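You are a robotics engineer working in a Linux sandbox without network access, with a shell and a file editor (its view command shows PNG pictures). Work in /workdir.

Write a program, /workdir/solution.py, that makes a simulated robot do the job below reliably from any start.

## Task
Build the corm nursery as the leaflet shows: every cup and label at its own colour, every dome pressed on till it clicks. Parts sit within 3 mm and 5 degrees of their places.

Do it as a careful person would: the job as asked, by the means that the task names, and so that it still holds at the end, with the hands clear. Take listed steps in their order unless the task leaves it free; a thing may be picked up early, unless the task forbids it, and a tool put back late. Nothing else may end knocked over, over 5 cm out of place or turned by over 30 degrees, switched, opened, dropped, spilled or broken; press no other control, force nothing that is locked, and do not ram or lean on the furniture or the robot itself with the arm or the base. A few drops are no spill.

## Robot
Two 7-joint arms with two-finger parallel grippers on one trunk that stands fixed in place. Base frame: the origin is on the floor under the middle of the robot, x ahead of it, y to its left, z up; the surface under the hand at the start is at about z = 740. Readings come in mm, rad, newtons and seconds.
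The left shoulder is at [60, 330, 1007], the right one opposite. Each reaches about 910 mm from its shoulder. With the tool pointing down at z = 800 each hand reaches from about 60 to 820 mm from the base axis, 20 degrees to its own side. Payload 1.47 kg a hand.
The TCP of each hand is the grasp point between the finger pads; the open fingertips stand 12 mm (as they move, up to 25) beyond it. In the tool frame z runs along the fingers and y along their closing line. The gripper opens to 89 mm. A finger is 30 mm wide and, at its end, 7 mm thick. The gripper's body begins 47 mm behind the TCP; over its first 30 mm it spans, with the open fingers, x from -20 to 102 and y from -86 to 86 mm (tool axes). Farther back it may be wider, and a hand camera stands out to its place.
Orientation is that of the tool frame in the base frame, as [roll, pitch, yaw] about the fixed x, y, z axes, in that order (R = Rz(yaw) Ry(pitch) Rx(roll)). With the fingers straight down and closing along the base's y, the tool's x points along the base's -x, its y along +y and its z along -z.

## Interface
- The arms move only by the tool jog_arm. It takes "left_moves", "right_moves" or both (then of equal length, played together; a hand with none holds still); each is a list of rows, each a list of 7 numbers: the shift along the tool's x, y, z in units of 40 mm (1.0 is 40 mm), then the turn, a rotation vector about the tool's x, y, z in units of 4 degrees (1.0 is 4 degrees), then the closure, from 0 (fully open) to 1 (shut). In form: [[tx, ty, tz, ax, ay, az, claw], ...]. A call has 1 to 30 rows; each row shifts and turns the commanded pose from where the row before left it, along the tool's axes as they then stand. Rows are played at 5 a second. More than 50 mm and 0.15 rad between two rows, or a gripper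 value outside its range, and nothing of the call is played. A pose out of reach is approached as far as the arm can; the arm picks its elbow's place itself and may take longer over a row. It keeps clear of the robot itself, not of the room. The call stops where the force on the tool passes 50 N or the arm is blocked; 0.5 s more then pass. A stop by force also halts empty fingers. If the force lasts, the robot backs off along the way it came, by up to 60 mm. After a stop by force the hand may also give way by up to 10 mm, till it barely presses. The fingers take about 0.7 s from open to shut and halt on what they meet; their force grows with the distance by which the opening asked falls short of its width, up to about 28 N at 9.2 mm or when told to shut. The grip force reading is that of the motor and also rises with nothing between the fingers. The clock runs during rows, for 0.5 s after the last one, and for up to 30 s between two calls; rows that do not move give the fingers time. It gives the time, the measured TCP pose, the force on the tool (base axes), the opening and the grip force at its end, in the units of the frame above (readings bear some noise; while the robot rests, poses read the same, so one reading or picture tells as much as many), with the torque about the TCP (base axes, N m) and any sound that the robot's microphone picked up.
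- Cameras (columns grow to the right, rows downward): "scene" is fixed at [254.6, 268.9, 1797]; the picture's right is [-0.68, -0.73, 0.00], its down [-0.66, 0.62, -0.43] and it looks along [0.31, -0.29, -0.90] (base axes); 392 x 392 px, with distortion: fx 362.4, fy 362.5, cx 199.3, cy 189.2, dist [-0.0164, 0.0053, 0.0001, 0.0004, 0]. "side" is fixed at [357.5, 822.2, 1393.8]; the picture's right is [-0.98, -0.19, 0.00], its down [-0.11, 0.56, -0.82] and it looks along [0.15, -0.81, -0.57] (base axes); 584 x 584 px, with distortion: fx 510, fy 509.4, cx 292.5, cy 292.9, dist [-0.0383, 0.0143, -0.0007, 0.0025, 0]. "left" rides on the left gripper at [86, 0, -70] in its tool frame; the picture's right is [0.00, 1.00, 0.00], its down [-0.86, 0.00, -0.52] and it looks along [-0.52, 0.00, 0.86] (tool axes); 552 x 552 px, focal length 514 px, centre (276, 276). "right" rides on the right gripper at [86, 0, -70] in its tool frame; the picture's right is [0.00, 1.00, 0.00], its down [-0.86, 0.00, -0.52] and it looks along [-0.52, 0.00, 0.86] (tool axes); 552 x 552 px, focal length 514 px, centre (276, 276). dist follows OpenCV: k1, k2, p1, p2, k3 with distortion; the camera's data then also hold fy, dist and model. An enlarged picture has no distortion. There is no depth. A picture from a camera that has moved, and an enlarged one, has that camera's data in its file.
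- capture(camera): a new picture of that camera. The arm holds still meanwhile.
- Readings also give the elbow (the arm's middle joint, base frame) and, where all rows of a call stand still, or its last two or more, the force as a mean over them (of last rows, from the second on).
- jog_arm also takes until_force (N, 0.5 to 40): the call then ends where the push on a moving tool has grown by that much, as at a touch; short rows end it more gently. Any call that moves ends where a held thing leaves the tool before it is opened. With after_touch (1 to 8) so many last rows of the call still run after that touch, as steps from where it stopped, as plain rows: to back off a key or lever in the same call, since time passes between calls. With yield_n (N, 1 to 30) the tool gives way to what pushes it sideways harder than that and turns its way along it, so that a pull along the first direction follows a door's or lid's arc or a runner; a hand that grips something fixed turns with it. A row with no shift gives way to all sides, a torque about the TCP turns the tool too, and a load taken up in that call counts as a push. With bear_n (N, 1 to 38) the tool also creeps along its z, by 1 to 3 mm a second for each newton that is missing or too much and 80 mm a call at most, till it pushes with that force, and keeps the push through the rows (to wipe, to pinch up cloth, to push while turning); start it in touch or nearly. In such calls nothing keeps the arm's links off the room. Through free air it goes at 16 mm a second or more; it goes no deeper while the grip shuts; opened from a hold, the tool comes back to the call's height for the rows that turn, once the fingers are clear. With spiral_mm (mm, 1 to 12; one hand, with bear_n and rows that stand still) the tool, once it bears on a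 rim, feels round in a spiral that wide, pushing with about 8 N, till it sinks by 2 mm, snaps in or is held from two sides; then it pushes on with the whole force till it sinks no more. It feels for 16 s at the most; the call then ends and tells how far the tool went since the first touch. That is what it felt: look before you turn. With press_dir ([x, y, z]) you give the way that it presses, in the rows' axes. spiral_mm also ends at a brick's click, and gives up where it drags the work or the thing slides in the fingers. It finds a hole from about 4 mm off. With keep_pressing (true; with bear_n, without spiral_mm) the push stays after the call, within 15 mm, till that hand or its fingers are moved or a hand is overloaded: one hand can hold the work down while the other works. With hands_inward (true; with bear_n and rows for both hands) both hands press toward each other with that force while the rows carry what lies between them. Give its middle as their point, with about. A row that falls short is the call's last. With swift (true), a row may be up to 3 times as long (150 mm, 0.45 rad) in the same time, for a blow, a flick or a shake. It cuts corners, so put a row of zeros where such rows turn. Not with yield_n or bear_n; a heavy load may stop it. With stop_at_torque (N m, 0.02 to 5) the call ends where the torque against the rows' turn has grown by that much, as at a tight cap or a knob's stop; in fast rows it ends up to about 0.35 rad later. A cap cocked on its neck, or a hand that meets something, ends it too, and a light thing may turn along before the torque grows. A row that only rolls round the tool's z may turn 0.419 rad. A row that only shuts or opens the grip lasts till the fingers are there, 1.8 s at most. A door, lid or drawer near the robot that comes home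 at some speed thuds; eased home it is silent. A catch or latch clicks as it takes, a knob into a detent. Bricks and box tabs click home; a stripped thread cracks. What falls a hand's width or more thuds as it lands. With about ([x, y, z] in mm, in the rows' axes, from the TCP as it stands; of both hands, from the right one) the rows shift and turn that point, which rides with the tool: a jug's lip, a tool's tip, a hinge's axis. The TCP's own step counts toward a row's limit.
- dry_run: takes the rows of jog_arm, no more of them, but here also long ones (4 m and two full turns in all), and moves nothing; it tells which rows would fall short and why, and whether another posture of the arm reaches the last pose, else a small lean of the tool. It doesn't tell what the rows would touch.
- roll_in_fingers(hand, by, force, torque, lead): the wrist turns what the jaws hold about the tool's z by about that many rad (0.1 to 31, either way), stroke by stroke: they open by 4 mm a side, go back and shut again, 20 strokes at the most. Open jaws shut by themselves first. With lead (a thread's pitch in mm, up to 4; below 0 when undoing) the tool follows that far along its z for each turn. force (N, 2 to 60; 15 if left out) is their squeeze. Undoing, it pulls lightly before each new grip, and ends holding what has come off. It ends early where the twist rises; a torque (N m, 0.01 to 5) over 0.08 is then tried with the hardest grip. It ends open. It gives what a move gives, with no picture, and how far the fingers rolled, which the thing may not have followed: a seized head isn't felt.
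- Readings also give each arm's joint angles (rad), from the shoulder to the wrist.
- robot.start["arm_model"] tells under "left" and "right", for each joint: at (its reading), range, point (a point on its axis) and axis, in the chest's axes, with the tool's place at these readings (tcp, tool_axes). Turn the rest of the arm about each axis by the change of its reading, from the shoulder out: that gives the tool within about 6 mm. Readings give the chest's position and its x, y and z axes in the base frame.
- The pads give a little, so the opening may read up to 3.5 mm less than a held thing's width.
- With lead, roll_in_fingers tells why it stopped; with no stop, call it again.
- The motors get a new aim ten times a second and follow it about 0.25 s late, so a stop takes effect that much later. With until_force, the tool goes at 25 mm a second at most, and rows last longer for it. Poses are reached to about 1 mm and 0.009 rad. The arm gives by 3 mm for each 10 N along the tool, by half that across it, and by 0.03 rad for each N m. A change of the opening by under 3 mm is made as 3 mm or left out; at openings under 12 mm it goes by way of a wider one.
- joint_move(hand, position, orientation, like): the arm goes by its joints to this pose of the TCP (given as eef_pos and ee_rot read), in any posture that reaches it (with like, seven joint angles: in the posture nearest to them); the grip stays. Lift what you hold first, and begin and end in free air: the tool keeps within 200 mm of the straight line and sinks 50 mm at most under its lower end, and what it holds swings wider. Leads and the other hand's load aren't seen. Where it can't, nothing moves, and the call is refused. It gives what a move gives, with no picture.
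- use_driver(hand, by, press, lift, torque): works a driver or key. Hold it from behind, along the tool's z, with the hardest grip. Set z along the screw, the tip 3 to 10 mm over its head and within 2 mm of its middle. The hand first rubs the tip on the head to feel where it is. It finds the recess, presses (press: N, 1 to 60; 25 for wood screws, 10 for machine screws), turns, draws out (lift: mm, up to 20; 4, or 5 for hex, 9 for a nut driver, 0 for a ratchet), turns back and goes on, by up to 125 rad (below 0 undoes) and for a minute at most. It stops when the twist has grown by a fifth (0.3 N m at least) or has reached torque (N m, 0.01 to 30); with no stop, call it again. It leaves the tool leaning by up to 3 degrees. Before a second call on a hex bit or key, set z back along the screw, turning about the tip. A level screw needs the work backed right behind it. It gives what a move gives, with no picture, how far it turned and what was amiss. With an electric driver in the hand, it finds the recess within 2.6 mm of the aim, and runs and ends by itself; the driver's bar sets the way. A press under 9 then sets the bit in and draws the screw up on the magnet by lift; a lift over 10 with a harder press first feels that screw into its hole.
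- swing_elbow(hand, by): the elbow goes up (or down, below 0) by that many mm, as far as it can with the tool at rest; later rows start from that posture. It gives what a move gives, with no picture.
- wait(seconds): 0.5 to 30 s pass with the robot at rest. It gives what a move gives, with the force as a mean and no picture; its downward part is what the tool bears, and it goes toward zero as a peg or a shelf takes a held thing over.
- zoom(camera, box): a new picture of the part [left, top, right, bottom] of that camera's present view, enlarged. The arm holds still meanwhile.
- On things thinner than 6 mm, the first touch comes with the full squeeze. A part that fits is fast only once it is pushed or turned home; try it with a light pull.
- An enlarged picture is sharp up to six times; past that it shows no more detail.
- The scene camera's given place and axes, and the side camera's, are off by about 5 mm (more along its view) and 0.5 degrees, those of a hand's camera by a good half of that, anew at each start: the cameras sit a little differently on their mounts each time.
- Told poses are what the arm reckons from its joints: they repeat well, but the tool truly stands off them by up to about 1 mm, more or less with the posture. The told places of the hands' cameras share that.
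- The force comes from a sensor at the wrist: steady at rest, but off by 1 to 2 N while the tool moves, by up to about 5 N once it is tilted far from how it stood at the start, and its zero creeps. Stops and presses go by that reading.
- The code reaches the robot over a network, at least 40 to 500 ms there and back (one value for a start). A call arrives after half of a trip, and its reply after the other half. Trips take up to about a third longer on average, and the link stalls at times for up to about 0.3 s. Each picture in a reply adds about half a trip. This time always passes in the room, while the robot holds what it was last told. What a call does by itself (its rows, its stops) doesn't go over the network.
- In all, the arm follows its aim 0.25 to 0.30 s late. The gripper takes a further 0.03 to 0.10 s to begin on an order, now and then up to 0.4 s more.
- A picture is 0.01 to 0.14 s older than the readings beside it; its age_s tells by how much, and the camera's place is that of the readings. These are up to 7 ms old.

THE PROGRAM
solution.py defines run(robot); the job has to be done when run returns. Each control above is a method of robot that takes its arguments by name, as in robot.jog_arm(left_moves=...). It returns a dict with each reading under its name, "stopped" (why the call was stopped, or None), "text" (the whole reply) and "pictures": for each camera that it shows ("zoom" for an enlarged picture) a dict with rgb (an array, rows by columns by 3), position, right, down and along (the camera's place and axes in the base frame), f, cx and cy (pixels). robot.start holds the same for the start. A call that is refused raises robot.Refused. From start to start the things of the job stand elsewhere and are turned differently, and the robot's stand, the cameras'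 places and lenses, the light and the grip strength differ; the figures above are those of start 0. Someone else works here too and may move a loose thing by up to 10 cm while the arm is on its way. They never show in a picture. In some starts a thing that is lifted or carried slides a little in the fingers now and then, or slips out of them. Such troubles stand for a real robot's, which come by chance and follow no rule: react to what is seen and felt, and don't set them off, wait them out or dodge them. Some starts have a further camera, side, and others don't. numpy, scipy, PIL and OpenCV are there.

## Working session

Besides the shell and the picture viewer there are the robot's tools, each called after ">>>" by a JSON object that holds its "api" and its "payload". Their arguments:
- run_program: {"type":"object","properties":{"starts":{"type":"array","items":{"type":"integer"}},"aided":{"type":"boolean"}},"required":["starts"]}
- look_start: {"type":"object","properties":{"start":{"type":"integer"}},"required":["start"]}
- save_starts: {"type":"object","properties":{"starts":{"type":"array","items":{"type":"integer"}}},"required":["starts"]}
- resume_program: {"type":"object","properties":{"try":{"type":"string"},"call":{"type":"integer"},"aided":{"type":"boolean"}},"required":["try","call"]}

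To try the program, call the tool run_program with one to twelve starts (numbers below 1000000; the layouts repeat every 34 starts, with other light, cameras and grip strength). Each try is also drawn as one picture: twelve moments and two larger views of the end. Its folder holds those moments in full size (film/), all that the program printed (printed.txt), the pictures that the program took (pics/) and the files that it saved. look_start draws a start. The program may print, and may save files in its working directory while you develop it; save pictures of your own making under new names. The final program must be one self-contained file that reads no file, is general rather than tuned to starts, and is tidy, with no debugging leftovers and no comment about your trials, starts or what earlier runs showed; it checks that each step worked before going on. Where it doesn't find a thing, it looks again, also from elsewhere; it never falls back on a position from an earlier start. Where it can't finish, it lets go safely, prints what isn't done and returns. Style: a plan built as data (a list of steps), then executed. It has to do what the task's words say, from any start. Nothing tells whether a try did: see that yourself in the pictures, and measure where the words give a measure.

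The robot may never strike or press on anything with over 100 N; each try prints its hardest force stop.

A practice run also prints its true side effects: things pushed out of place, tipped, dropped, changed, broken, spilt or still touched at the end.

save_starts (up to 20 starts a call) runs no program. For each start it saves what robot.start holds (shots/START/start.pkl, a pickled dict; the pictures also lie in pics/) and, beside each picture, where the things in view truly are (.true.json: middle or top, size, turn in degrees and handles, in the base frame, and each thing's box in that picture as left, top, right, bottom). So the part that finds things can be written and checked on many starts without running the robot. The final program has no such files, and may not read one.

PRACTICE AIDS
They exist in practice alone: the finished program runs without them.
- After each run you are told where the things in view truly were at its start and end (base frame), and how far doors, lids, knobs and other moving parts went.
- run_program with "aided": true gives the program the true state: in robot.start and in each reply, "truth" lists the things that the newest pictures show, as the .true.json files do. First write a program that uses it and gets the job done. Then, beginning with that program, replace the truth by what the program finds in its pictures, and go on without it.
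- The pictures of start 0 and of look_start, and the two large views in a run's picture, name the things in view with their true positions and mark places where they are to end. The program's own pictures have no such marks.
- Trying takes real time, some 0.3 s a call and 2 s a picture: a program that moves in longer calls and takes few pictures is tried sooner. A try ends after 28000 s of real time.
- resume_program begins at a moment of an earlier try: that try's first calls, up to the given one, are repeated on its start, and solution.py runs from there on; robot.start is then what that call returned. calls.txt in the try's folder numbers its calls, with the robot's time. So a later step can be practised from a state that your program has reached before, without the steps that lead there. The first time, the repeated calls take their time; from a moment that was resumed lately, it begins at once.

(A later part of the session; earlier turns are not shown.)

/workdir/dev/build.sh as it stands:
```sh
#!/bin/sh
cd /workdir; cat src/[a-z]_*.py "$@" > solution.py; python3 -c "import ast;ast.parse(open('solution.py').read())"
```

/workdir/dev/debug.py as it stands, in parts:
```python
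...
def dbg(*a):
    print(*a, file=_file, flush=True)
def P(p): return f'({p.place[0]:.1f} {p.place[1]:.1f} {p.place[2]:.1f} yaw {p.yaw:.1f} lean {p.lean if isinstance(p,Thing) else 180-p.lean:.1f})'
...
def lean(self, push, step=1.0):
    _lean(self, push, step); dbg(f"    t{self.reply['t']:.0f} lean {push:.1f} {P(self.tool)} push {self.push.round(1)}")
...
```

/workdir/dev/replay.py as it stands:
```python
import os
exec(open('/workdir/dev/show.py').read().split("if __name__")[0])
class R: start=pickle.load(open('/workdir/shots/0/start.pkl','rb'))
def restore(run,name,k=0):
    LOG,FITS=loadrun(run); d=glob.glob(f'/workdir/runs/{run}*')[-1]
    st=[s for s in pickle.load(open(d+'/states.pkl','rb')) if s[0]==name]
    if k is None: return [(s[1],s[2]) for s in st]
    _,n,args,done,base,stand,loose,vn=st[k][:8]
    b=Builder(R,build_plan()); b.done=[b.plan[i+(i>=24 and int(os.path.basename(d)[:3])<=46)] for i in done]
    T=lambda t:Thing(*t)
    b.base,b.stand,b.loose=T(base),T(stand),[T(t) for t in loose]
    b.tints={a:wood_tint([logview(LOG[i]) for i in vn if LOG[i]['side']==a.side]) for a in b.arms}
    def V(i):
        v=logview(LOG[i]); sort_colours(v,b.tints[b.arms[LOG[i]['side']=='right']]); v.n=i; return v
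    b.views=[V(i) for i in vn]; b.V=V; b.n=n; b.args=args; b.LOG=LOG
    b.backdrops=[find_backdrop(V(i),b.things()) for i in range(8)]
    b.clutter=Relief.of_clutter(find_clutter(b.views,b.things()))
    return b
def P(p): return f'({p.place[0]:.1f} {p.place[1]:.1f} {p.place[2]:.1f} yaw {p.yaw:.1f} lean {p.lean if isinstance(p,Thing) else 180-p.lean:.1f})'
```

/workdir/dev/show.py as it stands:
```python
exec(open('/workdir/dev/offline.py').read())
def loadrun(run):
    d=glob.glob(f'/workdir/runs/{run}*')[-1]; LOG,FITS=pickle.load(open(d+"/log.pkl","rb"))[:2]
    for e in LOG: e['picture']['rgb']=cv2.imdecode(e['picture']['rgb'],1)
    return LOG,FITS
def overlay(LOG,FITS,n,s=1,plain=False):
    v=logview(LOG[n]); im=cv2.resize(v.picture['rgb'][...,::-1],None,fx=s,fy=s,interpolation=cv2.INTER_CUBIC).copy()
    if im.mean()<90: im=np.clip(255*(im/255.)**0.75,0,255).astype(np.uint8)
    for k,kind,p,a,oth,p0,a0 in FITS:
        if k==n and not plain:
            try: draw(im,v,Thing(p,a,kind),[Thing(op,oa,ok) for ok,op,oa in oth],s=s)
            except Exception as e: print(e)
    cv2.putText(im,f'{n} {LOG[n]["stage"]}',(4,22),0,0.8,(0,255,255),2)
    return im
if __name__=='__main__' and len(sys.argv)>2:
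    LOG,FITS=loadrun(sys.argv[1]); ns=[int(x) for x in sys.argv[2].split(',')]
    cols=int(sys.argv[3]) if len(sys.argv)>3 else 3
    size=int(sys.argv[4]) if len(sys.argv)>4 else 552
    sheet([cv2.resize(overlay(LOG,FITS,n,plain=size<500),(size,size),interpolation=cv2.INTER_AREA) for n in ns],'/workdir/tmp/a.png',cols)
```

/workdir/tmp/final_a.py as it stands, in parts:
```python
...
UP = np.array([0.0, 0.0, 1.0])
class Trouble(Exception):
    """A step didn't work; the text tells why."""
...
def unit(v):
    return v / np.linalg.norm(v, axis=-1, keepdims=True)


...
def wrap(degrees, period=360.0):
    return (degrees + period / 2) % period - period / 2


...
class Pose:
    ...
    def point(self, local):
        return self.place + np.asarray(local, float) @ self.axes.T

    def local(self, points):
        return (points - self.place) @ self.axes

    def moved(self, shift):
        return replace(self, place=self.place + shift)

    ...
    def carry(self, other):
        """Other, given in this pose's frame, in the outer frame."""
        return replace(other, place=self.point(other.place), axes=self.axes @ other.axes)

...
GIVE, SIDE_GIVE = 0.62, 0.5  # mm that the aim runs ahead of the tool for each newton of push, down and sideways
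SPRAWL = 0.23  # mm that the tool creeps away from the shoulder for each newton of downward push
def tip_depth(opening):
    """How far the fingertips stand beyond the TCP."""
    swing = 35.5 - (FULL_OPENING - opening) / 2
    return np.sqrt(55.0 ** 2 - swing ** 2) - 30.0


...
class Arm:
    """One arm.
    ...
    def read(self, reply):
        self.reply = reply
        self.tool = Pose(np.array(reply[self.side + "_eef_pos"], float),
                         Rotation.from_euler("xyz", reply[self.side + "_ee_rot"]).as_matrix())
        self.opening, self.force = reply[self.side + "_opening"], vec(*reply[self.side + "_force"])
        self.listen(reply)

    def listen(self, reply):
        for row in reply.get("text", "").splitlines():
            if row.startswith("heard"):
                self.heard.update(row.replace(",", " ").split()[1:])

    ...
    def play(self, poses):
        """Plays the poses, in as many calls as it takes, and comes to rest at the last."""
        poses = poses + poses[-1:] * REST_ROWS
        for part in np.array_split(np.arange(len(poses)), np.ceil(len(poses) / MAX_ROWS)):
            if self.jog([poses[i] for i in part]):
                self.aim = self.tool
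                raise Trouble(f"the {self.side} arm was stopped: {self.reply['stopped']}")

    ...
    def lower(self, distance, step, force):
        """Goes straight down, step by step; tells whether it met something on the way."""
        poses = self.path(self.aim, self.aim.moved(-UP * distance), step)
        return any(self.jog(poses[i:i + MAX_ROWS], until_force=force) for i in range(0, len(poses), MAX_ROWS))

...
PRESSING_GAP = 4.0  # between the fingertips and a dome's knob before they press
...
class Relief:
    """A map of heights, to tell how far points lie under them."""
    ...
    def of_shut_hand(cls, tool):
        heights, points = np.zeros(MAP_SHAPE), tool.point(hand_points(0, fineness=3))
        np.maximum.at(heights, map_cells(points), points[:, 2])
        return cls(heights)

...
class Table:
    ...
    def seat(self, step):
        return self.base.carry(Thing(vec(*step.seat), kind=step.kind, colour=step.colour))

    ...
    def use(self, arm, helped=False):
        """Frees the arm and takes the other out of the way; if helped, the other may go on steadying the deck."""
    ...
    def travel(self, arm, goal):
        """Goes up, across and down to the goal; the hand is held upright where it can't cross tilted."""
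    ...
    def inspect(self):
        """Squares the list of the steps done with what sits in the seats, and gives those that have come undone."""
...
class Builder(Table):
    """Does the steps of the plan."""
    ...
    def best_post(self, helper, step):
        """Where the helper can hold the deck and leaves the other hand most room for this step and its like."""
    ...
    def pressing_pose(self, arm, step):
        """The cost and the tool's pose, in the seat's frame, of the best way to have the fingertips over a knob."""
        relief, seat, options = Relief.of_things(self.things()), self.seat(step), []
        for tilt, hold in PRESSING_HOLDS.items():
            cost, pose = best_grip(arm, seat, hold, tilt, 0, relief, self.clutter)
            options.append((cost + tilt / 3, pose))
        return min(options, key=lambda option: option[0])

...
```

```bash
cd /workdir && cat dev/toss.py | head -70; cat dev/mkresume.py; grep -h "EVENT\|STATS\|later" runs/047_*/dbg.txt | cut -c1-330
```

```text
DROP_CHANCE.update(leg=0, deck=0, cup=0, dome=0, label=1.0); DROP_CHANCE[CAPPED] = 0
TRIES = 6
def toss(b, n, shift, tilt=0, spin=0):
    step = [s for s in b.plan if s.kind == 'cup'][n]
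    b.use(None)
    b.done = [s for s in b.done if not (s.kind and s.seat[:2] == step.seat[:2])]
    part = replace(b.seat(step), kind=CAPPED); b.loose.append(part)
    way = min((w for t, w in b.ways(part, FITTING_HOLDS[CAPPED], (0,))), key=lambda w: w.cost + w.arm.strain(part.carry(w.pick).moved(vec(*shift)))); arm = way.arm
    b.pick(way)
    goal = shifted(arm.load, vec(*shift, *(tilt * vec(np.cos(np.radians(spin)), np.sin(np.radians(spin)), 0))), np.eye(3), arm.load.point((0, 0, 20)))
    if np.hypot(*shift[:2]) > 30: b.travel(arm, goal.carry(arm.held.inverse()))
    else: arm.move(arm.aim.moved(UP * shift[2]), goal.carry(arm.held.inverse()))
    dbg('TOSS', P(arm.load)); b.let_go(arm); arm.move(arm.aim.moved(UP * 80))
_fit, _tossed = Builder.fit, []
def fit(self, step):
    if step.kind == 'label' and not _tossed:
        _tossed.append(1); rng = self.rng; n = rng.integers(6); mode = rng.integers(3)
        if mode == 0: toss(self, n, (0, 0, 26), 35, self.base.yaw + 180 * (n >= 3) + rng.uniform(-30, 30))
        if mode == 1:
            at = self.seat([s for s in self.plan if s.kind == 'cup'][n]).place
            goal = self.base.point((rng.uniform(-100, 100), 140 * (1 if n >= 3 else -1), 0))
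            toss(self, n, (*(goal - at)[:2], 50), 35, rng.uniform(0, 360))
        if mode == 2: toss(self, n, (*rng.uniform(-20, 20, 2), 70), 25, rng.uniform(0, 360))
        raise Trouble(f'test toss {mode}')
    _fit(self, step)
Builder.fit = fit
# usage: mkresume.py RUN n_done [scenario code] -> dev/tmp_resume.py
import base64
exec(open('/workdir/dev/replay.py').read())
run,n=sys.argv[1],int(sys.argv[2]); scenario=sys.argv[3] if len(sys.argv)>3 else 'pass'
L=restore(run,'choose_way',None); first=restore(run,'choose_way',0)
d=glob.glob(f'/workdir/runs/{run}*')[-1]
st=[s for s in pickle.load(open(d+'/states.pkl','rb')) if s[0]=='choose_way']
k=max(i for i,s in enumerate(st) if len(s[3])<=n and not any(t[5] for t in s[6])); b=restore(run,'choose_way',k)
errs=[[e['err'] for e in b.LOG if e['side']==s][-1].round(3).tolist() for s in ('left','right')]
masks=[base64.b64encode(cv2.imencode('.png',m.astype(np.uint8))[1]).decode() for m in first.backdrops]
open('/workdir/dev/tmp_resume.py','w').write(f'''
import base64
TRIES = 4
MODEL = {R.start['arm_model']!r}
MASKS = {masks!r}
def toss(b, n, shift, tilt=0, spin=0):
    step = [s for s in b.plan if s.kind == 'cup'][n]
    b.done = [s for s in b.done if not (s.kind and s.seat[:2] == step.seat[:2])]
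    part = replace(b.seat(step), kind=CAPPED); b.loose.append(part)
    way = min((w for t, w in b.ways(part, FITTING_HOLDS[CAPPED], (0,))), key=lambda w: w.cost); arm = way.arm
    b.pick(way)
    goal = shifted(arm.load, vec(*shift, *(tilt * vec(np.cos(np.radians(spin)), np.sin(np.radians(spin)), 0))), np.eye(3), arm.load.point((0, 0, 20)))
    if np.hypot(*shift[:2]) > 30: b.travel(arm, goal.carry(arm.held.inverse()))
    else: arm.move(arm.aim.moved(UP * shift[2]), goal.carry(arm.held.inverse()))
    dbg('TOSS', P(arm.load)); b.let_go(arm); arm.move(arm.aim.moved(UP * 80)); b.last_mishap = arm.tool
def _run(robot):
    robot.start.setdefault('arm_model', MODEL)
    b = Builder(robot, build_plan())
    b.done = b.plan[:{n}]; b.clicked = {{s.seat for s in b.done if s.action == 'press_home'}}
    b.base = Thing(vec(*{b.base.place.round(2).tolist()}), turn(UP, {b.base.yaw:.2f}), 'base')
    for arm, e in zip(b.arms, {errs}): arm.mount_error = vec(*e); arm.claw = 0.0
    b.backdrops = [cv2.imdecode(np.frombuffer(base64.b64decode(m), np.uint8), 0).astype(np.float32) for m in MASKS]
    for arm in b.arms:
        if arm.opening < 1 and arm.tool.place[2] < 820:
            arm.claw = 1.0; arm.post = Relief.of_shut_hand(arm.tool)
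    def again():
        b.scan(); b.find_all()
    again()
    {scenario}
    b.execute(robot.Refused); b.stand_down(robot.Refused)
    print('open:', [s.name for s in b.plan if s not in b.done])
''')
EVENT 6 dome 0 mode 1 touch [] release [('white ', [-51, -36, 49], 1, -4)]
   later []
EVENT 7 dome 1 mode 2 touch [] release [('white ', [23, -36, 53], 6, 21), ('white ', [89, -36, 52], 3, 3), ('purple', [88, 42, 49], 7, -17), ('purple', [-50, 34, 51], 2, 11), ('clear ', [88, 44, 83], 10, -28)]
   later [('white ', [22, -37, 49], 4, 1), ('white ', [91, -36, 49], 4, 8), ('clear ', [89, 41, 83], 3, -4), ('clear ', [22, 37, 81], 4, 0)]
EVENT 1 dome 1 mode 1 touch [] release [('white ', [21, -38, 49], 2, -11), ('purple', [-50, 45, 62], 16, 13), ('clear ', [-51, 61, 90], 26, 22)]
   later []
EVENT 6 dome 0 mode 1 touch [] release [('white ', [-51, -34, 49], 1, -11)]
   later []
EVENT 12 dome 0 mode 2 touch [] release [('white ', [-50, -36, 49], 2, -15)]
   later []
EVENT 14 dome 2 mode 1 touch [] release [('white ', [259, -90, 22], 180, -84), ('white ', [14, -46, 62], 18, -63), ('white ', [-49, -35, 49], 1, 21), ('purple', [90, 37, 50], 1, -24), ('purple', [-50, 38, 50], 1, -3), ('clear ', [-50, 38, 82], 0, -3)]
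   later [('purple', [89, 38, 49], 1, -4), ('purple', [-50, 38, 49], 1, 12), ('clear ', [-50, 38, 82], 0, 12)]
EVENT 1 dome 1 mode 1 touch [] release [('white ', [-46, -37, 51], 5, 21), ('white ', [-255, -344, 25], 372, -79), ('purple', [25, 37, 52], 6, 1), ('purple', [-48, 37, 50], 1, -3), ('purple', [93, 39, 53], 6, -21), ('clear ', [-48, 38, 82], 2, -4), ('clear ', [59, -108, 24], 98, -91)]
   later [('white ', [91, -36, 49], 2, -4), ('white ', [-49, -35, 49], 4, 2), ('white ', [-269, -360, 25], 21, -8), ('purple', [21, 36, 50], 4, 0), ('purple', [-48, 37, 50], 0, -3), ('purple', [92, 36, 49], 5, 0)]
EVENT 7 dome 1 mode 2 touch [] release [('white ', [19, -36, 49], 0, -5), ('white ', [-52, -36, 51], 3, -27), ('purple', [21, 38, 53], 5, -11), ('purple', [-58, 38, 59], 12, -23), ('clear ', [26, 40, 85], 9, -10), ('clear ', [-71, 40, 88], 21, -25)]
   later [('white ', [16, -35, 52], 4, 4), ('white ', [-48, -48, 62], 16, 53), ('purple', [19, 36, 49], 5, 2), ('purple', [-53, 37, 51], 9, 1), ('clear ', [19, 36, 81], 9, 1), ('clear ', [-56, 37, 84], 16, 3)]
EVENT 9 dome 3 mode 1 touch [] release [('purple', [-52, 39, 52], 4, -1), ('clear ', [-54, 41, 84], 6, 0)]
   later [('purple', [-51, 37, 49], 4, 1), ('clear ', [-51, 37, 82], 6, 0)]
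EVENT 27 dome 3 mode 1 touch [] release [('white ', [-46, -35, 55], 7, 41), ('purple', [-52, 36, 52], 3, -25), ('clear ', [-48, 36, 85], 5, -24)]
   later [('white ', [-50, -37, 49], 7, -2), ('white ', [91, -36, 49], 2, 96), ('purple', [-51, 36, 49], 3, -19), ('clear ', [-51, 36, 82], 4, -19)]
EVENT 37 dome 1 mode 1 touch [] release [('white ', [20, -36, 49], 1, 4)]
   later []
EVENT 40 dome 4 mode 1 touch [] release [('purple', [21, 35, 52], 4, -1), ('clear ', [24, 32, 84], 7, -1)]
   later [('white ', [-50, -37, 49], 0, -5), ('purple', [20, 37, 49], 3, -1), ('purple', [-52, 32, 48], 4, -22), ('clear ', [20, 37, 82], 6, -1), ('clear ', [-32, 25, 79], 23, 5)]
EVENT 43 dome 1 mode 2 touch [] release [('white ', [28, -29, 62], 3, -2), ('white ', [-52, -37, 51], 3, 3), ('white ', [90, -38, 49], 1, -3), ('purple', [2, 148, 25], 116, 28), ('purple', [21, 35, 49], 0, -25), ('purple', [-51, 32, 54], 6, 4), ('clear ', [21, 35, 82], 0, -25), ('clear ', [-53, 26, 85], 11, 5)]
   later [('purple', [19, 33, 52], 4, 23), ('purple', [-61, 43, 63], 17, -39), ('clear ', [16, 31, 84], 7, 23), ('clear ', [-77, 55, 88], 38, -34)]
EVENT 45 dome 3 mode 1 touch [] release [('purple', [-51, 36, 49], 1, 3), ('clear ', [-51, 36, 81], 1, 4)]
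   later []
EVENT 50 dome 2 mode 1 touch [] release [('white ', [28, -27, 62], 18, -44), ('purple', [373, 326, 25], 405, -72)]
   later [('purple', [418, 386, 25], 75, -180)]
```

```bash
cd /workdir && for r in 041 040 039 038 037 036 035 034 033; do d=$(ls -d runs/${r}_*|head -1); echo "== $d $(wc -l < $d/calls.txt)"; head -c 900 $d/printed.txt; done
```

```text
== runs/041_start75 389
 unload 722.5 R [637.5, -86.9, 865.2] [0.4, 0.3, 2.3] [0.17, -0.14, 0.04] 16.1 L [0.6, 0.2, 3.7]  
 b21 shift 3 725.1 R [637.7, -87.0, 864.8] [-4.5, -2.1, 20.5] [0.02, -0.03, 0.05] 16.1 L [0.9, 0.2, 4.7]  
 unload 727.7 R [637.4, -87.1, 865.1] [-0.1, -0.2, 1.1] [0.14, -0.06, 0.02] 16.1 L [0.5, 0.1, 3.7]  
 b21 shift 5 730.3 R [637.5, -87.1, 864.7] [-1.1, -1.3, 19.5] [0.05, -0.05, 0.04] 16.1 L [0.7, 0.3, 4.8]  
 unload 732.9 R [638.3, -86.4, 865.1] [-1.5, -0.8, 4.7] [0.08, -0.04, 0.03] 16.1 L [0.9, 0.2, 3.5]  
 b21 yield 736.0 R [637.5, -86.6, 864.6] [-1.1, -1.5, 20.7] [0.05, -0.04, 0.02] 16.1 L [0.9, 0.3, 4.7]  
t_finger_force: 27.7
right_joint angles: [0.377, 0.489, 0.065, 1.754, -0.267, 0.695, 0.771]
right_elbow: [230.0, -259.1, 1241.0]
right joints allow a turn about the tool's z of: [2.967, -4.189]
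chest position: [-0.5, 0.2, 1007.0]
chest axes: [[1.0, 0.0, 0.0006], [0.0, 1.0, 0.0], == runs/040_start75 393
 helper off 726.1  0 1 -69 | 0 0 -169 | 0 0 -33 | 0 0 117 | 0 0 116 | 0 0 -74 L [0.6, -0.1, -0.2] R [0.0, 0.4, 0.7]
C0 open 727.6 DANCE 0 0 -55 | 0 0 -167 | 0 0 -23 | 7 17 120 | 6 15 120 | 4 9 -77 L [0.6, -0.1, -0.2] R [-0.2, -0.3, -0.2]
C0 wait 728.8 DANCE 2 4 -55 | 0 0 -101 | 0 0 -33 | 2 4 151 | 5 12 104 | 1 0 -78 L [0.6, -0.2, 0.0] R [-0.1, -0.2, -0.1]
C0 wait 730.0 DANCE 0 0 -58 | 0 0 -100 | 0 0 -32 | 2 5 147 | -24 90 111 | 2 1 -101 L [0.5, -0.1, -0.1] R [-0.1, -0.2, -0.1]
C0 wait 731.2 DANCE 0 0 -55 | 5 8 -100 | 3 1 -32 | 0 0 165 | -24 90 111 | 2 6 -98 L [0.6, -0.1, -0.1] R [-0.2, -0.2, -0.1]
C0 wait 732.5 DANCE 0 0 -54 | 1 2 -99 | 0 0 -32 | 0 0 145 | -24 90 111 | 2 3 -103 L [0.5, -0.1, -0.1] R [-0.2, -0.2, -0.1]
C0 wait 733.7 DANCE 1 1 -32 | 1 2 -100 | 1 1 -36 | 4 9 156 | -24 90 111 | 1 1 -100 L [0.6, -0.1, -0.1] R [-0.1, -0.3, -0.1]
end 733.7 events 0
== runs/039_start75 413
start 719.9 2.0 0 -89 | 0.0 1 -69 | 0.0 0 -169 | 0.0 0 -32 | 0.0 0 117 | 0.0 0 116 | 0.0 0 -74 L [1.1, 0.3, 4.7] R [-7.4, -3.8, 20.5] 
{'name': 'cup deck', 'centre': [603.0, 2.0, 791.0], 'size': [264.0, 132.0, 28.0], 'yaw': -89.0, 'tilt': 0, 'foot_top_z': [777.0, 805.0], 'handles': [[603.0, 17.0, 795.0]]}
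unload 722.7 2.0 0 -89 | 0.0 1 -69 | 0.0 0 -169 | 0.0 0 -32 | 0.0 0 117 | 0.0 0 116 | 0.0 0 -74 L [0.7, 0.1, 3.6] R [-0.4, 0.2, 4.7] 
more 724.2 2.0 0 -89 | 0.0 1 -69 | 0.0 0 -169 | 0.0 0 -33 | 0.0 0 117 | 0.0 0 116 | 0.0 0 -74 L [0.7, 0.1, 3.7] R [0.8, 1.1, 0.2] 
open 725.9 2.0 0 -88 | 0.0 0 -55 | 4.0 8 -163 | 8.0 18 -13 | 1.0 1 171 | 4.0 4 131 | 0.0 0 -76 L [0.6, -0.5, 4.4] R [-0.2, -0.4, 0.0] 
open 725.9 2.0 0 -89 | 2.0 4 -55 | 2.0 5 -168 | 3.0 6 -6 | 1.0 3 169 | 16.0 20 173 | 0.0 0 -76 L [0.6, -0.5, 4.4] R [-0.2, -0.4, 0.0] 
open 725.9 2.0 0 -89 | 2.0 5 -56 | 2.0 4 -168 | 2.0 4 -14 == runs/038_start75 377
Traceback (most recent call last):
  File "solution.py", line 43, in run
    try: test(p)
         ~~~~^^^
  File "solution.py", line 52, in test
    print(cups(p, 'start')[0])
          ~~~~^^^^^^^^^^^^
  File "solution.py", line 49, in cups
    print(tag, r['t'], ' | '.join(f"{t['centre'][2]-789:.1f} {t['tilt']:.0f} {t['yaw']:.0f}" for t in c), 'L', r['left_force'], 'R', r['right_force'], [l for l in r['text'].splitlines() if l.startswith('heard')] or '')
               ~^^^^^
KeyError: 't'
== runs/037_start75 391
B0 open 725.9 MOVED [('white ', [567, -19, 793], 4, 15), ('white ', [568, -89, 790], 1, 54), ('purple', [641, -87, 789], 1, 14), ('purple', [637, -18, 793], 4, 6), ('purple', [633, 57, 797], 11, 20), ('clear ', [636, -23, 825], 7, 7), ('clear ', [568, -89, 823], 2, 54), ('clear ', [641, -87, 822], 1, 14)] []
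B0 up 727.7 MOVED [('white ', [554, -17, 802], 16, 109), ('purple', [639, -89, 791], 3, 2), ('purple', [639, -18, 789], 4, -4), ('purple', [638, 52, 793], 8, 4), ('clear ', [639, -18, 821], 7, -5), ('clear ', [564, -86, 824], 5, -2), ('clear ', [638, -91, 823], 5, 2)] []
B0 close 729.2 MOVED [('white ', [565, 51, 789], 3, -23), ('clear ', [568, -88, 821], 5, 1), ('clear ', [640, -88, 821], 4, -1)] []
B0 b10 731.0 MOVED [('white ', [569, -86, 793], 5, 23), ('white ', [563, 50, 794], 5, 0), ('clear ', [569, -81, 825], 8, 23)] []
B0 b21 733.3 R [640.1, -86.5, 864.6] [-5.2, -2.7, 20.4] [== runs/036_start75 533
B0 unload 722.7 R [638.4, -86.3, 865.2] [-0.4, 0.2, 4.7] [0.18, -0.11, 0.01] 16.1 L [0.7, 0.1, 3.6]  
B0 more 724.1 R [637.6, -86.6, 865.5] [0.5, 0.4, 2.5] [0.17, -0.16, 0.03] 16.1 L [0.7, 0.0, 3.7]  
B0 more 725.5 R [637.1, -87.1, 865.5] [-0.3, 1.2, 0.7] [0.23, 0.01, 0.03] 16.1 L [0.6, 0.2, 3.8]  
B0 open 726.9 R [637.0, -87.1, 865.5] [0.0, -0.3, -0.1] [0.07, -0.01, 0.04] 33.5 L [0.6, 0.2, 3.8]  
B0 up 728.5 R [636.9, -87.4, 865.6] [-0.1, -0.3, 0.3] [0.07, -0.03, 0.02] 33.5 L [0.8, 0.2, 3.6]  
B0 close 729.9 R [636.8, -87.5, 865.4] [-0.1, 0.0, 0.0] [0.11, -0.06, 0.03] 16.1 L [0.6, -0.1, 4.0]  
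B0 b10 731.5 R [638.3, -86.7, 865.1] [-4.2, -1.6, 10.4] [0.04, 0.04, -0.01] 16.1 L [1.2, -0.2, 3.2]  
B0 b21 733.7 R [638.9, -86.4, 865.4] [-9.0, -4.0, 22.3] [-0.06, 0.12, 0.02] 16.1 L [1.2, 0.1, 4.5]  
B1 unload 736.3 R [638.4, -86.4, 865.3] [-0.3, 0.5, 4.6] [0.19, -0.1, 0.04] 16.1 L [0.6, 0.0, 3== runs/035_start75 752
A0 open 721.9 R [639.9, -86.2, 864.8] [-0.1, 0.0, -0.1] [0.03, -0.04, 0.02] 33.5 L [0.9, 0.8, 4.2]  
A0 up 723.5 R [637.5, -87.3, 861.7] [-0.1, -0.2, 0.0] [0.07, -0.03, 0.02] 33.5 L [0.7, 2.0, 4.9] ['heard: pop, thud, thud'] 
A0 centre 724.5 R [639.2, -86.0, 866.2] [-0.1, -0.3, -0.3] [0.06, -0.04, 0.03] 33.5 L [0.5, 0.5, 4.0]  
A0 close 725.9 R [639.2, -86.0, 866.0] [-0.1, -0.2, -0.1] [0.09, -0.01, 0.01] 16.1 L [0.4, 0.6, 3.8]  
A0 b10 727.5 R [640.4, -86.6, 865.2] [-3.0, -2.4, 9.8] [0.05, 0.14, 0.02] 15.5 L [0.8, -0.5, 3.1]  
A0 b21 729.7 R [641.2, -86.6, 864.9] [-6.6, -4.6, 20.0] [0.02, 0.17, -0.03] 15.5 L [0.9, 0.2, 4.7]  
A1 open 731.7 R [641.7, -86.6, 864.6] [-0.1, -0.3, -0.1] [0.07, -0.04, 0.02] 33.5 L [0.5, 0.1, 3.7] ['heard: pop'] 
A1 b21 739.8 R [642.7, -86.6, 865.0] [-7.3, -4.9, 20.5] [-0.09, 0.21, 0.02] 15.5 L [1.7, 0.7, 4.7] ['heard: snap'] 
A3 MOVED {'purple corm cup': [5.0,== runs/034_start75 431
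start 719.9 R [639.1, -86.5, 865.5] [-7.4, -3.8, 20.5] [-0.08, 0.0, -0.01] 16.1 L [1.1, 0.3, 4.7] ['heard: snap'] 
 still 721.1 R [639.2, -86.4, 865.5] [-7.3, -3.7, 20.6] [-0.08, 0.01, -0.01] 16.1 L [1.2, 0.3, 4.6]  
 still 722.3 R [639.2, -86.4, 865.5] [-7.3, -3.6, 20.4] [-0.08, -0.01, -0.01] 16.1 L [1.0, 0.4, 4.9]  
A0 open 724.3 R [639.5, -86.4, 864.6] [-0.1, -0.1, 0.1] [0.05, -0.04, 0.02] 33.5 L [0.6, 0.9, 4.2]  
A0 up 726.1 R [639.6, -86.7, 859.1] [-1.9, -1.6, 12.2] [-0.01, 0.17, 0.03] 34.7 L [0.7, -0.2, 3.5]  
A0 close 727.0 R [640.3, -86.4, 864.9] [0.6, 0.0, 2.2] [0.06, 0.09, 0.02] 15.5 L [1.0, -0.1, 0.4]  stopped in row 1 (right hand):
A0 b10 728.8 R [640.8, -86.0, 864.5] [-3.5, -1.8, 10.6] [0.15, 0.09, 0.03] 15.5 L [0.3, 0.4, 0.2] ['heard: thud, thud'] 
A0 b21 731.0 R [641.3, -85.8, 864.4] [-7.2, -3.0, 19.9] [0.01, 0.23, 0.03] 15.5 L [0.5, 0.6, 0.4]  
A1 open 733.5 R [640.6, -86== runs/033_start82 309
start 605.8 R [436.4, 65.6, 877.5] [-0.4, 0.2, 0.7] 16.0 L [591.3, 114.4, 797.5] [-0.8, -1.4, 4.1]  
touch 608.3 R [435.5, 66.1, 864.1] [-0.4, 0.1, 1.6] 16.0 L [591.3, 114.4, 797.5] [-0.9, -1.1, 3.9]  stopped in row 10 (right hand)
b10 611.0 R [435.8, 66.5, 863.8] [-1.9, -1.8, 9.1] 16.0 L [591.3, 114.4, 797.5] [-0.5, -1.5, 3.7]  
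b21 613.6 R [436.4, 67.0, 863.1] [-6.1, -6.6, 20.6] 16.0 L [591.5, 114.6, 797.5] [-0.4, -0.6, 4.7] ['heard: snap'] 
rest 614.8 R [436.5, 67.1, 863.1] [-6.1, -6.5, 20.7] 16.0 L [591.5, 114.6, 797.5] [-0.2, -0.6, 4.8]  
open 616.7 R [436.8, 67.6, 863.1] [-0.7, 0.0, 0.7] 33.6 L [591.5, 114.6, 797.5] [-0.6, -0.9, 3.8]  
rest 618.3 R [436.8, 67.6, 863.1] [-0.7, 0.1, 0.7] 33.6 L [591.5, 114.5, 797.5] [-0.7, -1.0, 3.7]  
end 618.3
```

```bash
cd /workdir && cat > dev/exp2.py <<'EOF'

# ---- experiment: how the deck is held during press / release cycles
TRIES = 12
_plan = build_plan
def build_plan(): return [s for s in _plan() if s.kind != 'label']
EXP = dict(n=0, last=None, stats=Counter(), variant='in18')
VARIANTS = dict(in18=(((-88, 0, 180),), 18), edge18=(((121, 0, 0), (-121, 0, 180)), 18), none=((), 0), in8=(((-88, 0, 180),), 8))
def variant(name):
    global DECK_EDGES
    EXP['variant'] = name; DECK_EDGES = VARIANTS[name][0]
variant('in18')
def moved_things(b):
    r = b.arms[0].robot.capture(camera='scene'); b.arms[0].listen(r); EXP['t'] = r.get('t') or max(a.reply['t'] for a in b.arms)
    now = [(t['name'], np.array(t['centre'], float), t['yaw']) for t in r['truth'] if 'corm' in t['name'] or 'dome' in t['name']]
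    last, EXP['last'], out = EXP['last'], now, []
    for name, c, yaw in now if last else ():
        old = min((o for o in last if o[0] == name), key=lambda o: np.linalg.norm(o[1] - c), default=None)
        if old is None or (np.linalg.norm(c - old[1]) > 30 and 'dome' in name): continue
        if np.linalg.norm(c - old[1]) > 2.5 or abs(wrap(yaw - old[2])) > 1.5:
            out.append((name[:6], b.base.local(c).round().astype(int).tolist(), round(float(np.linalg.norm(c - old[1]))), round(wrap(yaw - old[2]))))
    return out
def quick(arm):
    outward = unit((arm.tool.place - arm.shoulder) * (1, 1, 0))
    first = arm.aim.moved(arm.push[2] * (GIVE * UP + SPRAWL * outward) + SIDE_GIVE * arm.push * (1, 1, 0))
    arm.play([first.moved(UP * 2), first.moved(UP * 22)] + [first.moved(UP * 22)] * 4)
_steady = Builder.steady
def steady(self, helper, step):
    _steady(self, helper, step)
    if helper.post:
        f = VARIANTS[EXP['variant']][1]
        for push in (8, 13, f, f) if f > 10 else (f, f): helper.lean(push, 0.6)
        dbg('HELPER', EXP['variant'], helper.side, self.base.local(helper.tool.point((0, 0, tip_depth(0)))).round(), helper.push.round(1))
Builder.steady = steady
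_ease = Arm.ease_off
def ease_off(self):
    b = EXP['b']; a = moved_things(b); _ease(self); c = moved_things(b)
    dbg('SLOW', EXP['variant'], self.side, 'helped' if self.mate.post else 'alone', 'before', a, 'release', c)
Arm.ease_off = ease_off
def choose_presser(self, step):
    EXP['b'] = self
    arms = sorted(self.arms, key=lambda arm: (not arm.mate.post, -arm.sign * self.base.axes[1, 0]))
    if not any(a.post for a in self.arms): self.steady(arms[0].mate, step)
    for arm in arms:
        if not arm.post and (pose := self.pressing_pose(arm, step)[1]): return arm, pose
    return None, None
_press_home = Builder.press_home
def press_home(self, step):
    if self.choose_presser(step)[0] is None:
        self.use(None); was = EXP['variant']; variant('none'); _press_home(self, step); variant(was)
    else: _press_home(self, step)
Builder.choose_presser, Builder.press_home = choose_presser, press_home
Builder.press_loose = lambda self, step: None
_sign_off = Builder.sign_off
ORDER = ['in18', 'edge18', 'in8', 'in18', 'none', 'edge18', 'in8', 'none']
def late(b): return max(a.reply['t'] for a in b.arms) > 2000
def sign_off(self, step):
    presses = [s for s in self.plan if s.action == 'press_home']
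    EXP['last'] = None; moved_things(self)
    while EXP['n'] < 96 and not late(self):
        n = EXP['n']; EXP['n'] += 1
        s, v = presses[n % 6], ORDER[n // 12]
        if v != EXP['variant']: self.use(None); variant(v)
        arm, pose = self.choose_presser(s)
        if arm is None: continue
        self.use(arm, helped=True); arm.claw = 1.0
        v = v if arm.mate.post else 'none'
        pose = self.seat(s).carry(pose)
        self.travel(arm, pose.moved(UP * 4))
        arm.lower(PRESSING_GAP + 12, 1.0, 3.0)
        for push in (8, 18): arm.lean(push)
        quick(arm)
        c = moved_things(self)
        dbg('CYCLE', n, v, 'dome', n % 6, 'helper', arm.reply[arm.mate.side + '_force'], 'moved', c)
        if c:
            arm.play([arm.aim] * 15); d = moved_things(self); dbg('   later', d)
            if any(abs(m[1][2] - 49) > 3 for m in d + c if m[0] != 'clear ') and self.inspect(): raise Trouble('thrown')
Builder.sign_off = sign_off
_scan = Builder.scan
def scan(self):
    if late(self): raise SystemError('late')
    _scan(self)
Builder.scan = scan
Builder.stand_down = lambda self, refusal: None
_print = print
def print(*a, **k):
    if k: _print(*a, **k)
    elif 'thrown' not in str(a): _print(str(a[0])[:70])
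EOF
dev/build.sh dev/debug.py dev/exp2.py && cat > tmp/chk.py <<'EOF'
exec(open('/workdir/dev/replay.py').read())
for run in ('048_start106','048_start101'):
    b=restore(run,'choose_way',len(restore(run,'choose_way',None))-3); b.done=b.plan[:18]
    step=b.plan[18]
    for DECK_EDGES in (((-88,0,180),),((121,0,0),(-121,0,180))):
        arms = sorted(b.arms, key=lambda arm: (not arm.mate.post, -arm.sign * b.base.axes[1, 0]))
        h=arms[0].mate; p=b.best_post(h,step); print(P(b.base),h.side,p and P(p))
        if p:
            h.post=Relief.of_shut_hand(p); print([round(b.pressing_pose(h.mate,s)[0],1) for s in b.plan[18:24]]); h.post=None
EOF
python3 tmp/chk.py
```

```text
(521.2 -11.1 740.0 yaw -89.5 lean 0.0) left (520.3 94.4 799.2 yaw 0.5 lean 60.0)
[np.float64(0.1), np.float64(0.1), np.float64(0.1), np.float64(0.1), np.float64(0.1), np.float64(0.1)]
(521.2 -11.1 740.0 yaw -89.5 lean 0.0) left (531.3 123.4 799.2 yaw -39.5 lean 60.0)
[np.float64(0.1), np.float64(0.1), np.float64(0.1), np.float64(0.1), np.float64(0.1), np.float64(0.1)]
(550.5 -49.5 740.0 yaw -89.1 lean 0.0) left (548.8 52.6 802.0 yaw 0.9 lean 50.0)
[np.float64(4.1), np.float64(0.1), np.float64(0.1), np.float64(3.8), np.float64(0.1), np.float64(0.1)]
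(550.5 -49.5 740.0 yaw -89.1 lean 0.0) left (554.2 88.1 799.2 yaw -19.1 lean 60.0)
[np.float64(0.1), np.float64(0.1), np.float64(0.1), np.float64(0.1), np.float64(0.1), np.float64(0.1)]
```

```bash
cd /workdir && for d in runs/04[2-8]_*; do [ -f $d/dbg.txt ] && echo $d $(grep -A8 -m1 "^press_home" $d/dbg.txt | grep -m1 "fit v.* deck" | cut -d'(' -f2 | cut -d')' -f1) $(grep -m1 "heard: snap" $d/dbg.txt | awk '{print $1}'); done
```

```text
runs/042_start75 602.9 2.0 777.0 yaw -88.9 lean 0.0 t854
runs/042_start76 552.1 1.4 777.0 yaw -89.9 lean 0.0 t788
runs/042_start81 t770
runs/042_start82 t1065
runs/043_start83 545.2 -88.6 777.0 yaw -95.1 lean 0.0 t853
runs/043_start84
runs/043_start85 543.2 92.6 777.0 yaw -92.3 lean 0.0 t1052
runs/043_start86 403.9 5.0 777.0 yaw -169.8 lean 0.0 t856
runs/043_start87 t977
runs/043_start88 534.2 -5.5 777.0 yaw -93.6 lean 0.0 t1327
runs/043_start89
runs/043_start90
runs/043_start91
runs/043_start92
runs/043_start93 551.5 -3.4 777.0 yaw -91.4 lean 0.0 t987
runs/043_start94 481.5 25.6 777.0 yaw -160.4 lean 0.0 t1086
runs/044_start93
runs/045_start93
runs/046_start35 515.5 64.2 777.0 yaw 163.6 lean 0.0 t876
runs/046_start40 603.1 106.8 777.0 yaw -89.8 lean 0.0 t856
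runs/046_start44 471.3 -41.5 777.0 yaw 0.0 lean 0.0 t928
runs/046_start51 543.2 92.7 777.0 yaw -92.6 lean 0.0 t824
runs/046_start54 534.2 -7.2 777.0 yaw -93.5 lean 0.0 t916
runs/046_start71 425.5 -10.3 777.0 yaw -93.6 lean 0.0 t800
runs/047_start95 516.8 -121.5 777.0 yaw -27.3 lean 0.0 t1207
runs/047_start96 t984
runs/047_start97 485.4 84.0 777.0 yaw 163.0 lean 0.0 t1481
runs/047_start98 522.8 -4.3 777.0 yaw -88.6 lean 0.0 t797
runs/048_start100 t939
runs/048_start101 t1117
runs/048_start102 392.4 -60.2 777.0 yaw -2.1 lean 0.0 t1283
runs/048_start103 514.5 62.3 777.0 yaw 163.9 lean 0.0 t806
runs/048_start104 428.2 -103.1 777.0 yaw -5.7 lean 0.0 t787
runs/048_start105 426.2 -7.2 777.0 yaw -92.8 lean 0.0 t802
runs/048_start106 521.6 -10.4 777.0 yaw -89.5 lean 0.0 t1148
runs/048_start99 462.2 116.6 777.0 yaw -84.8 lean 0.0 t777
```

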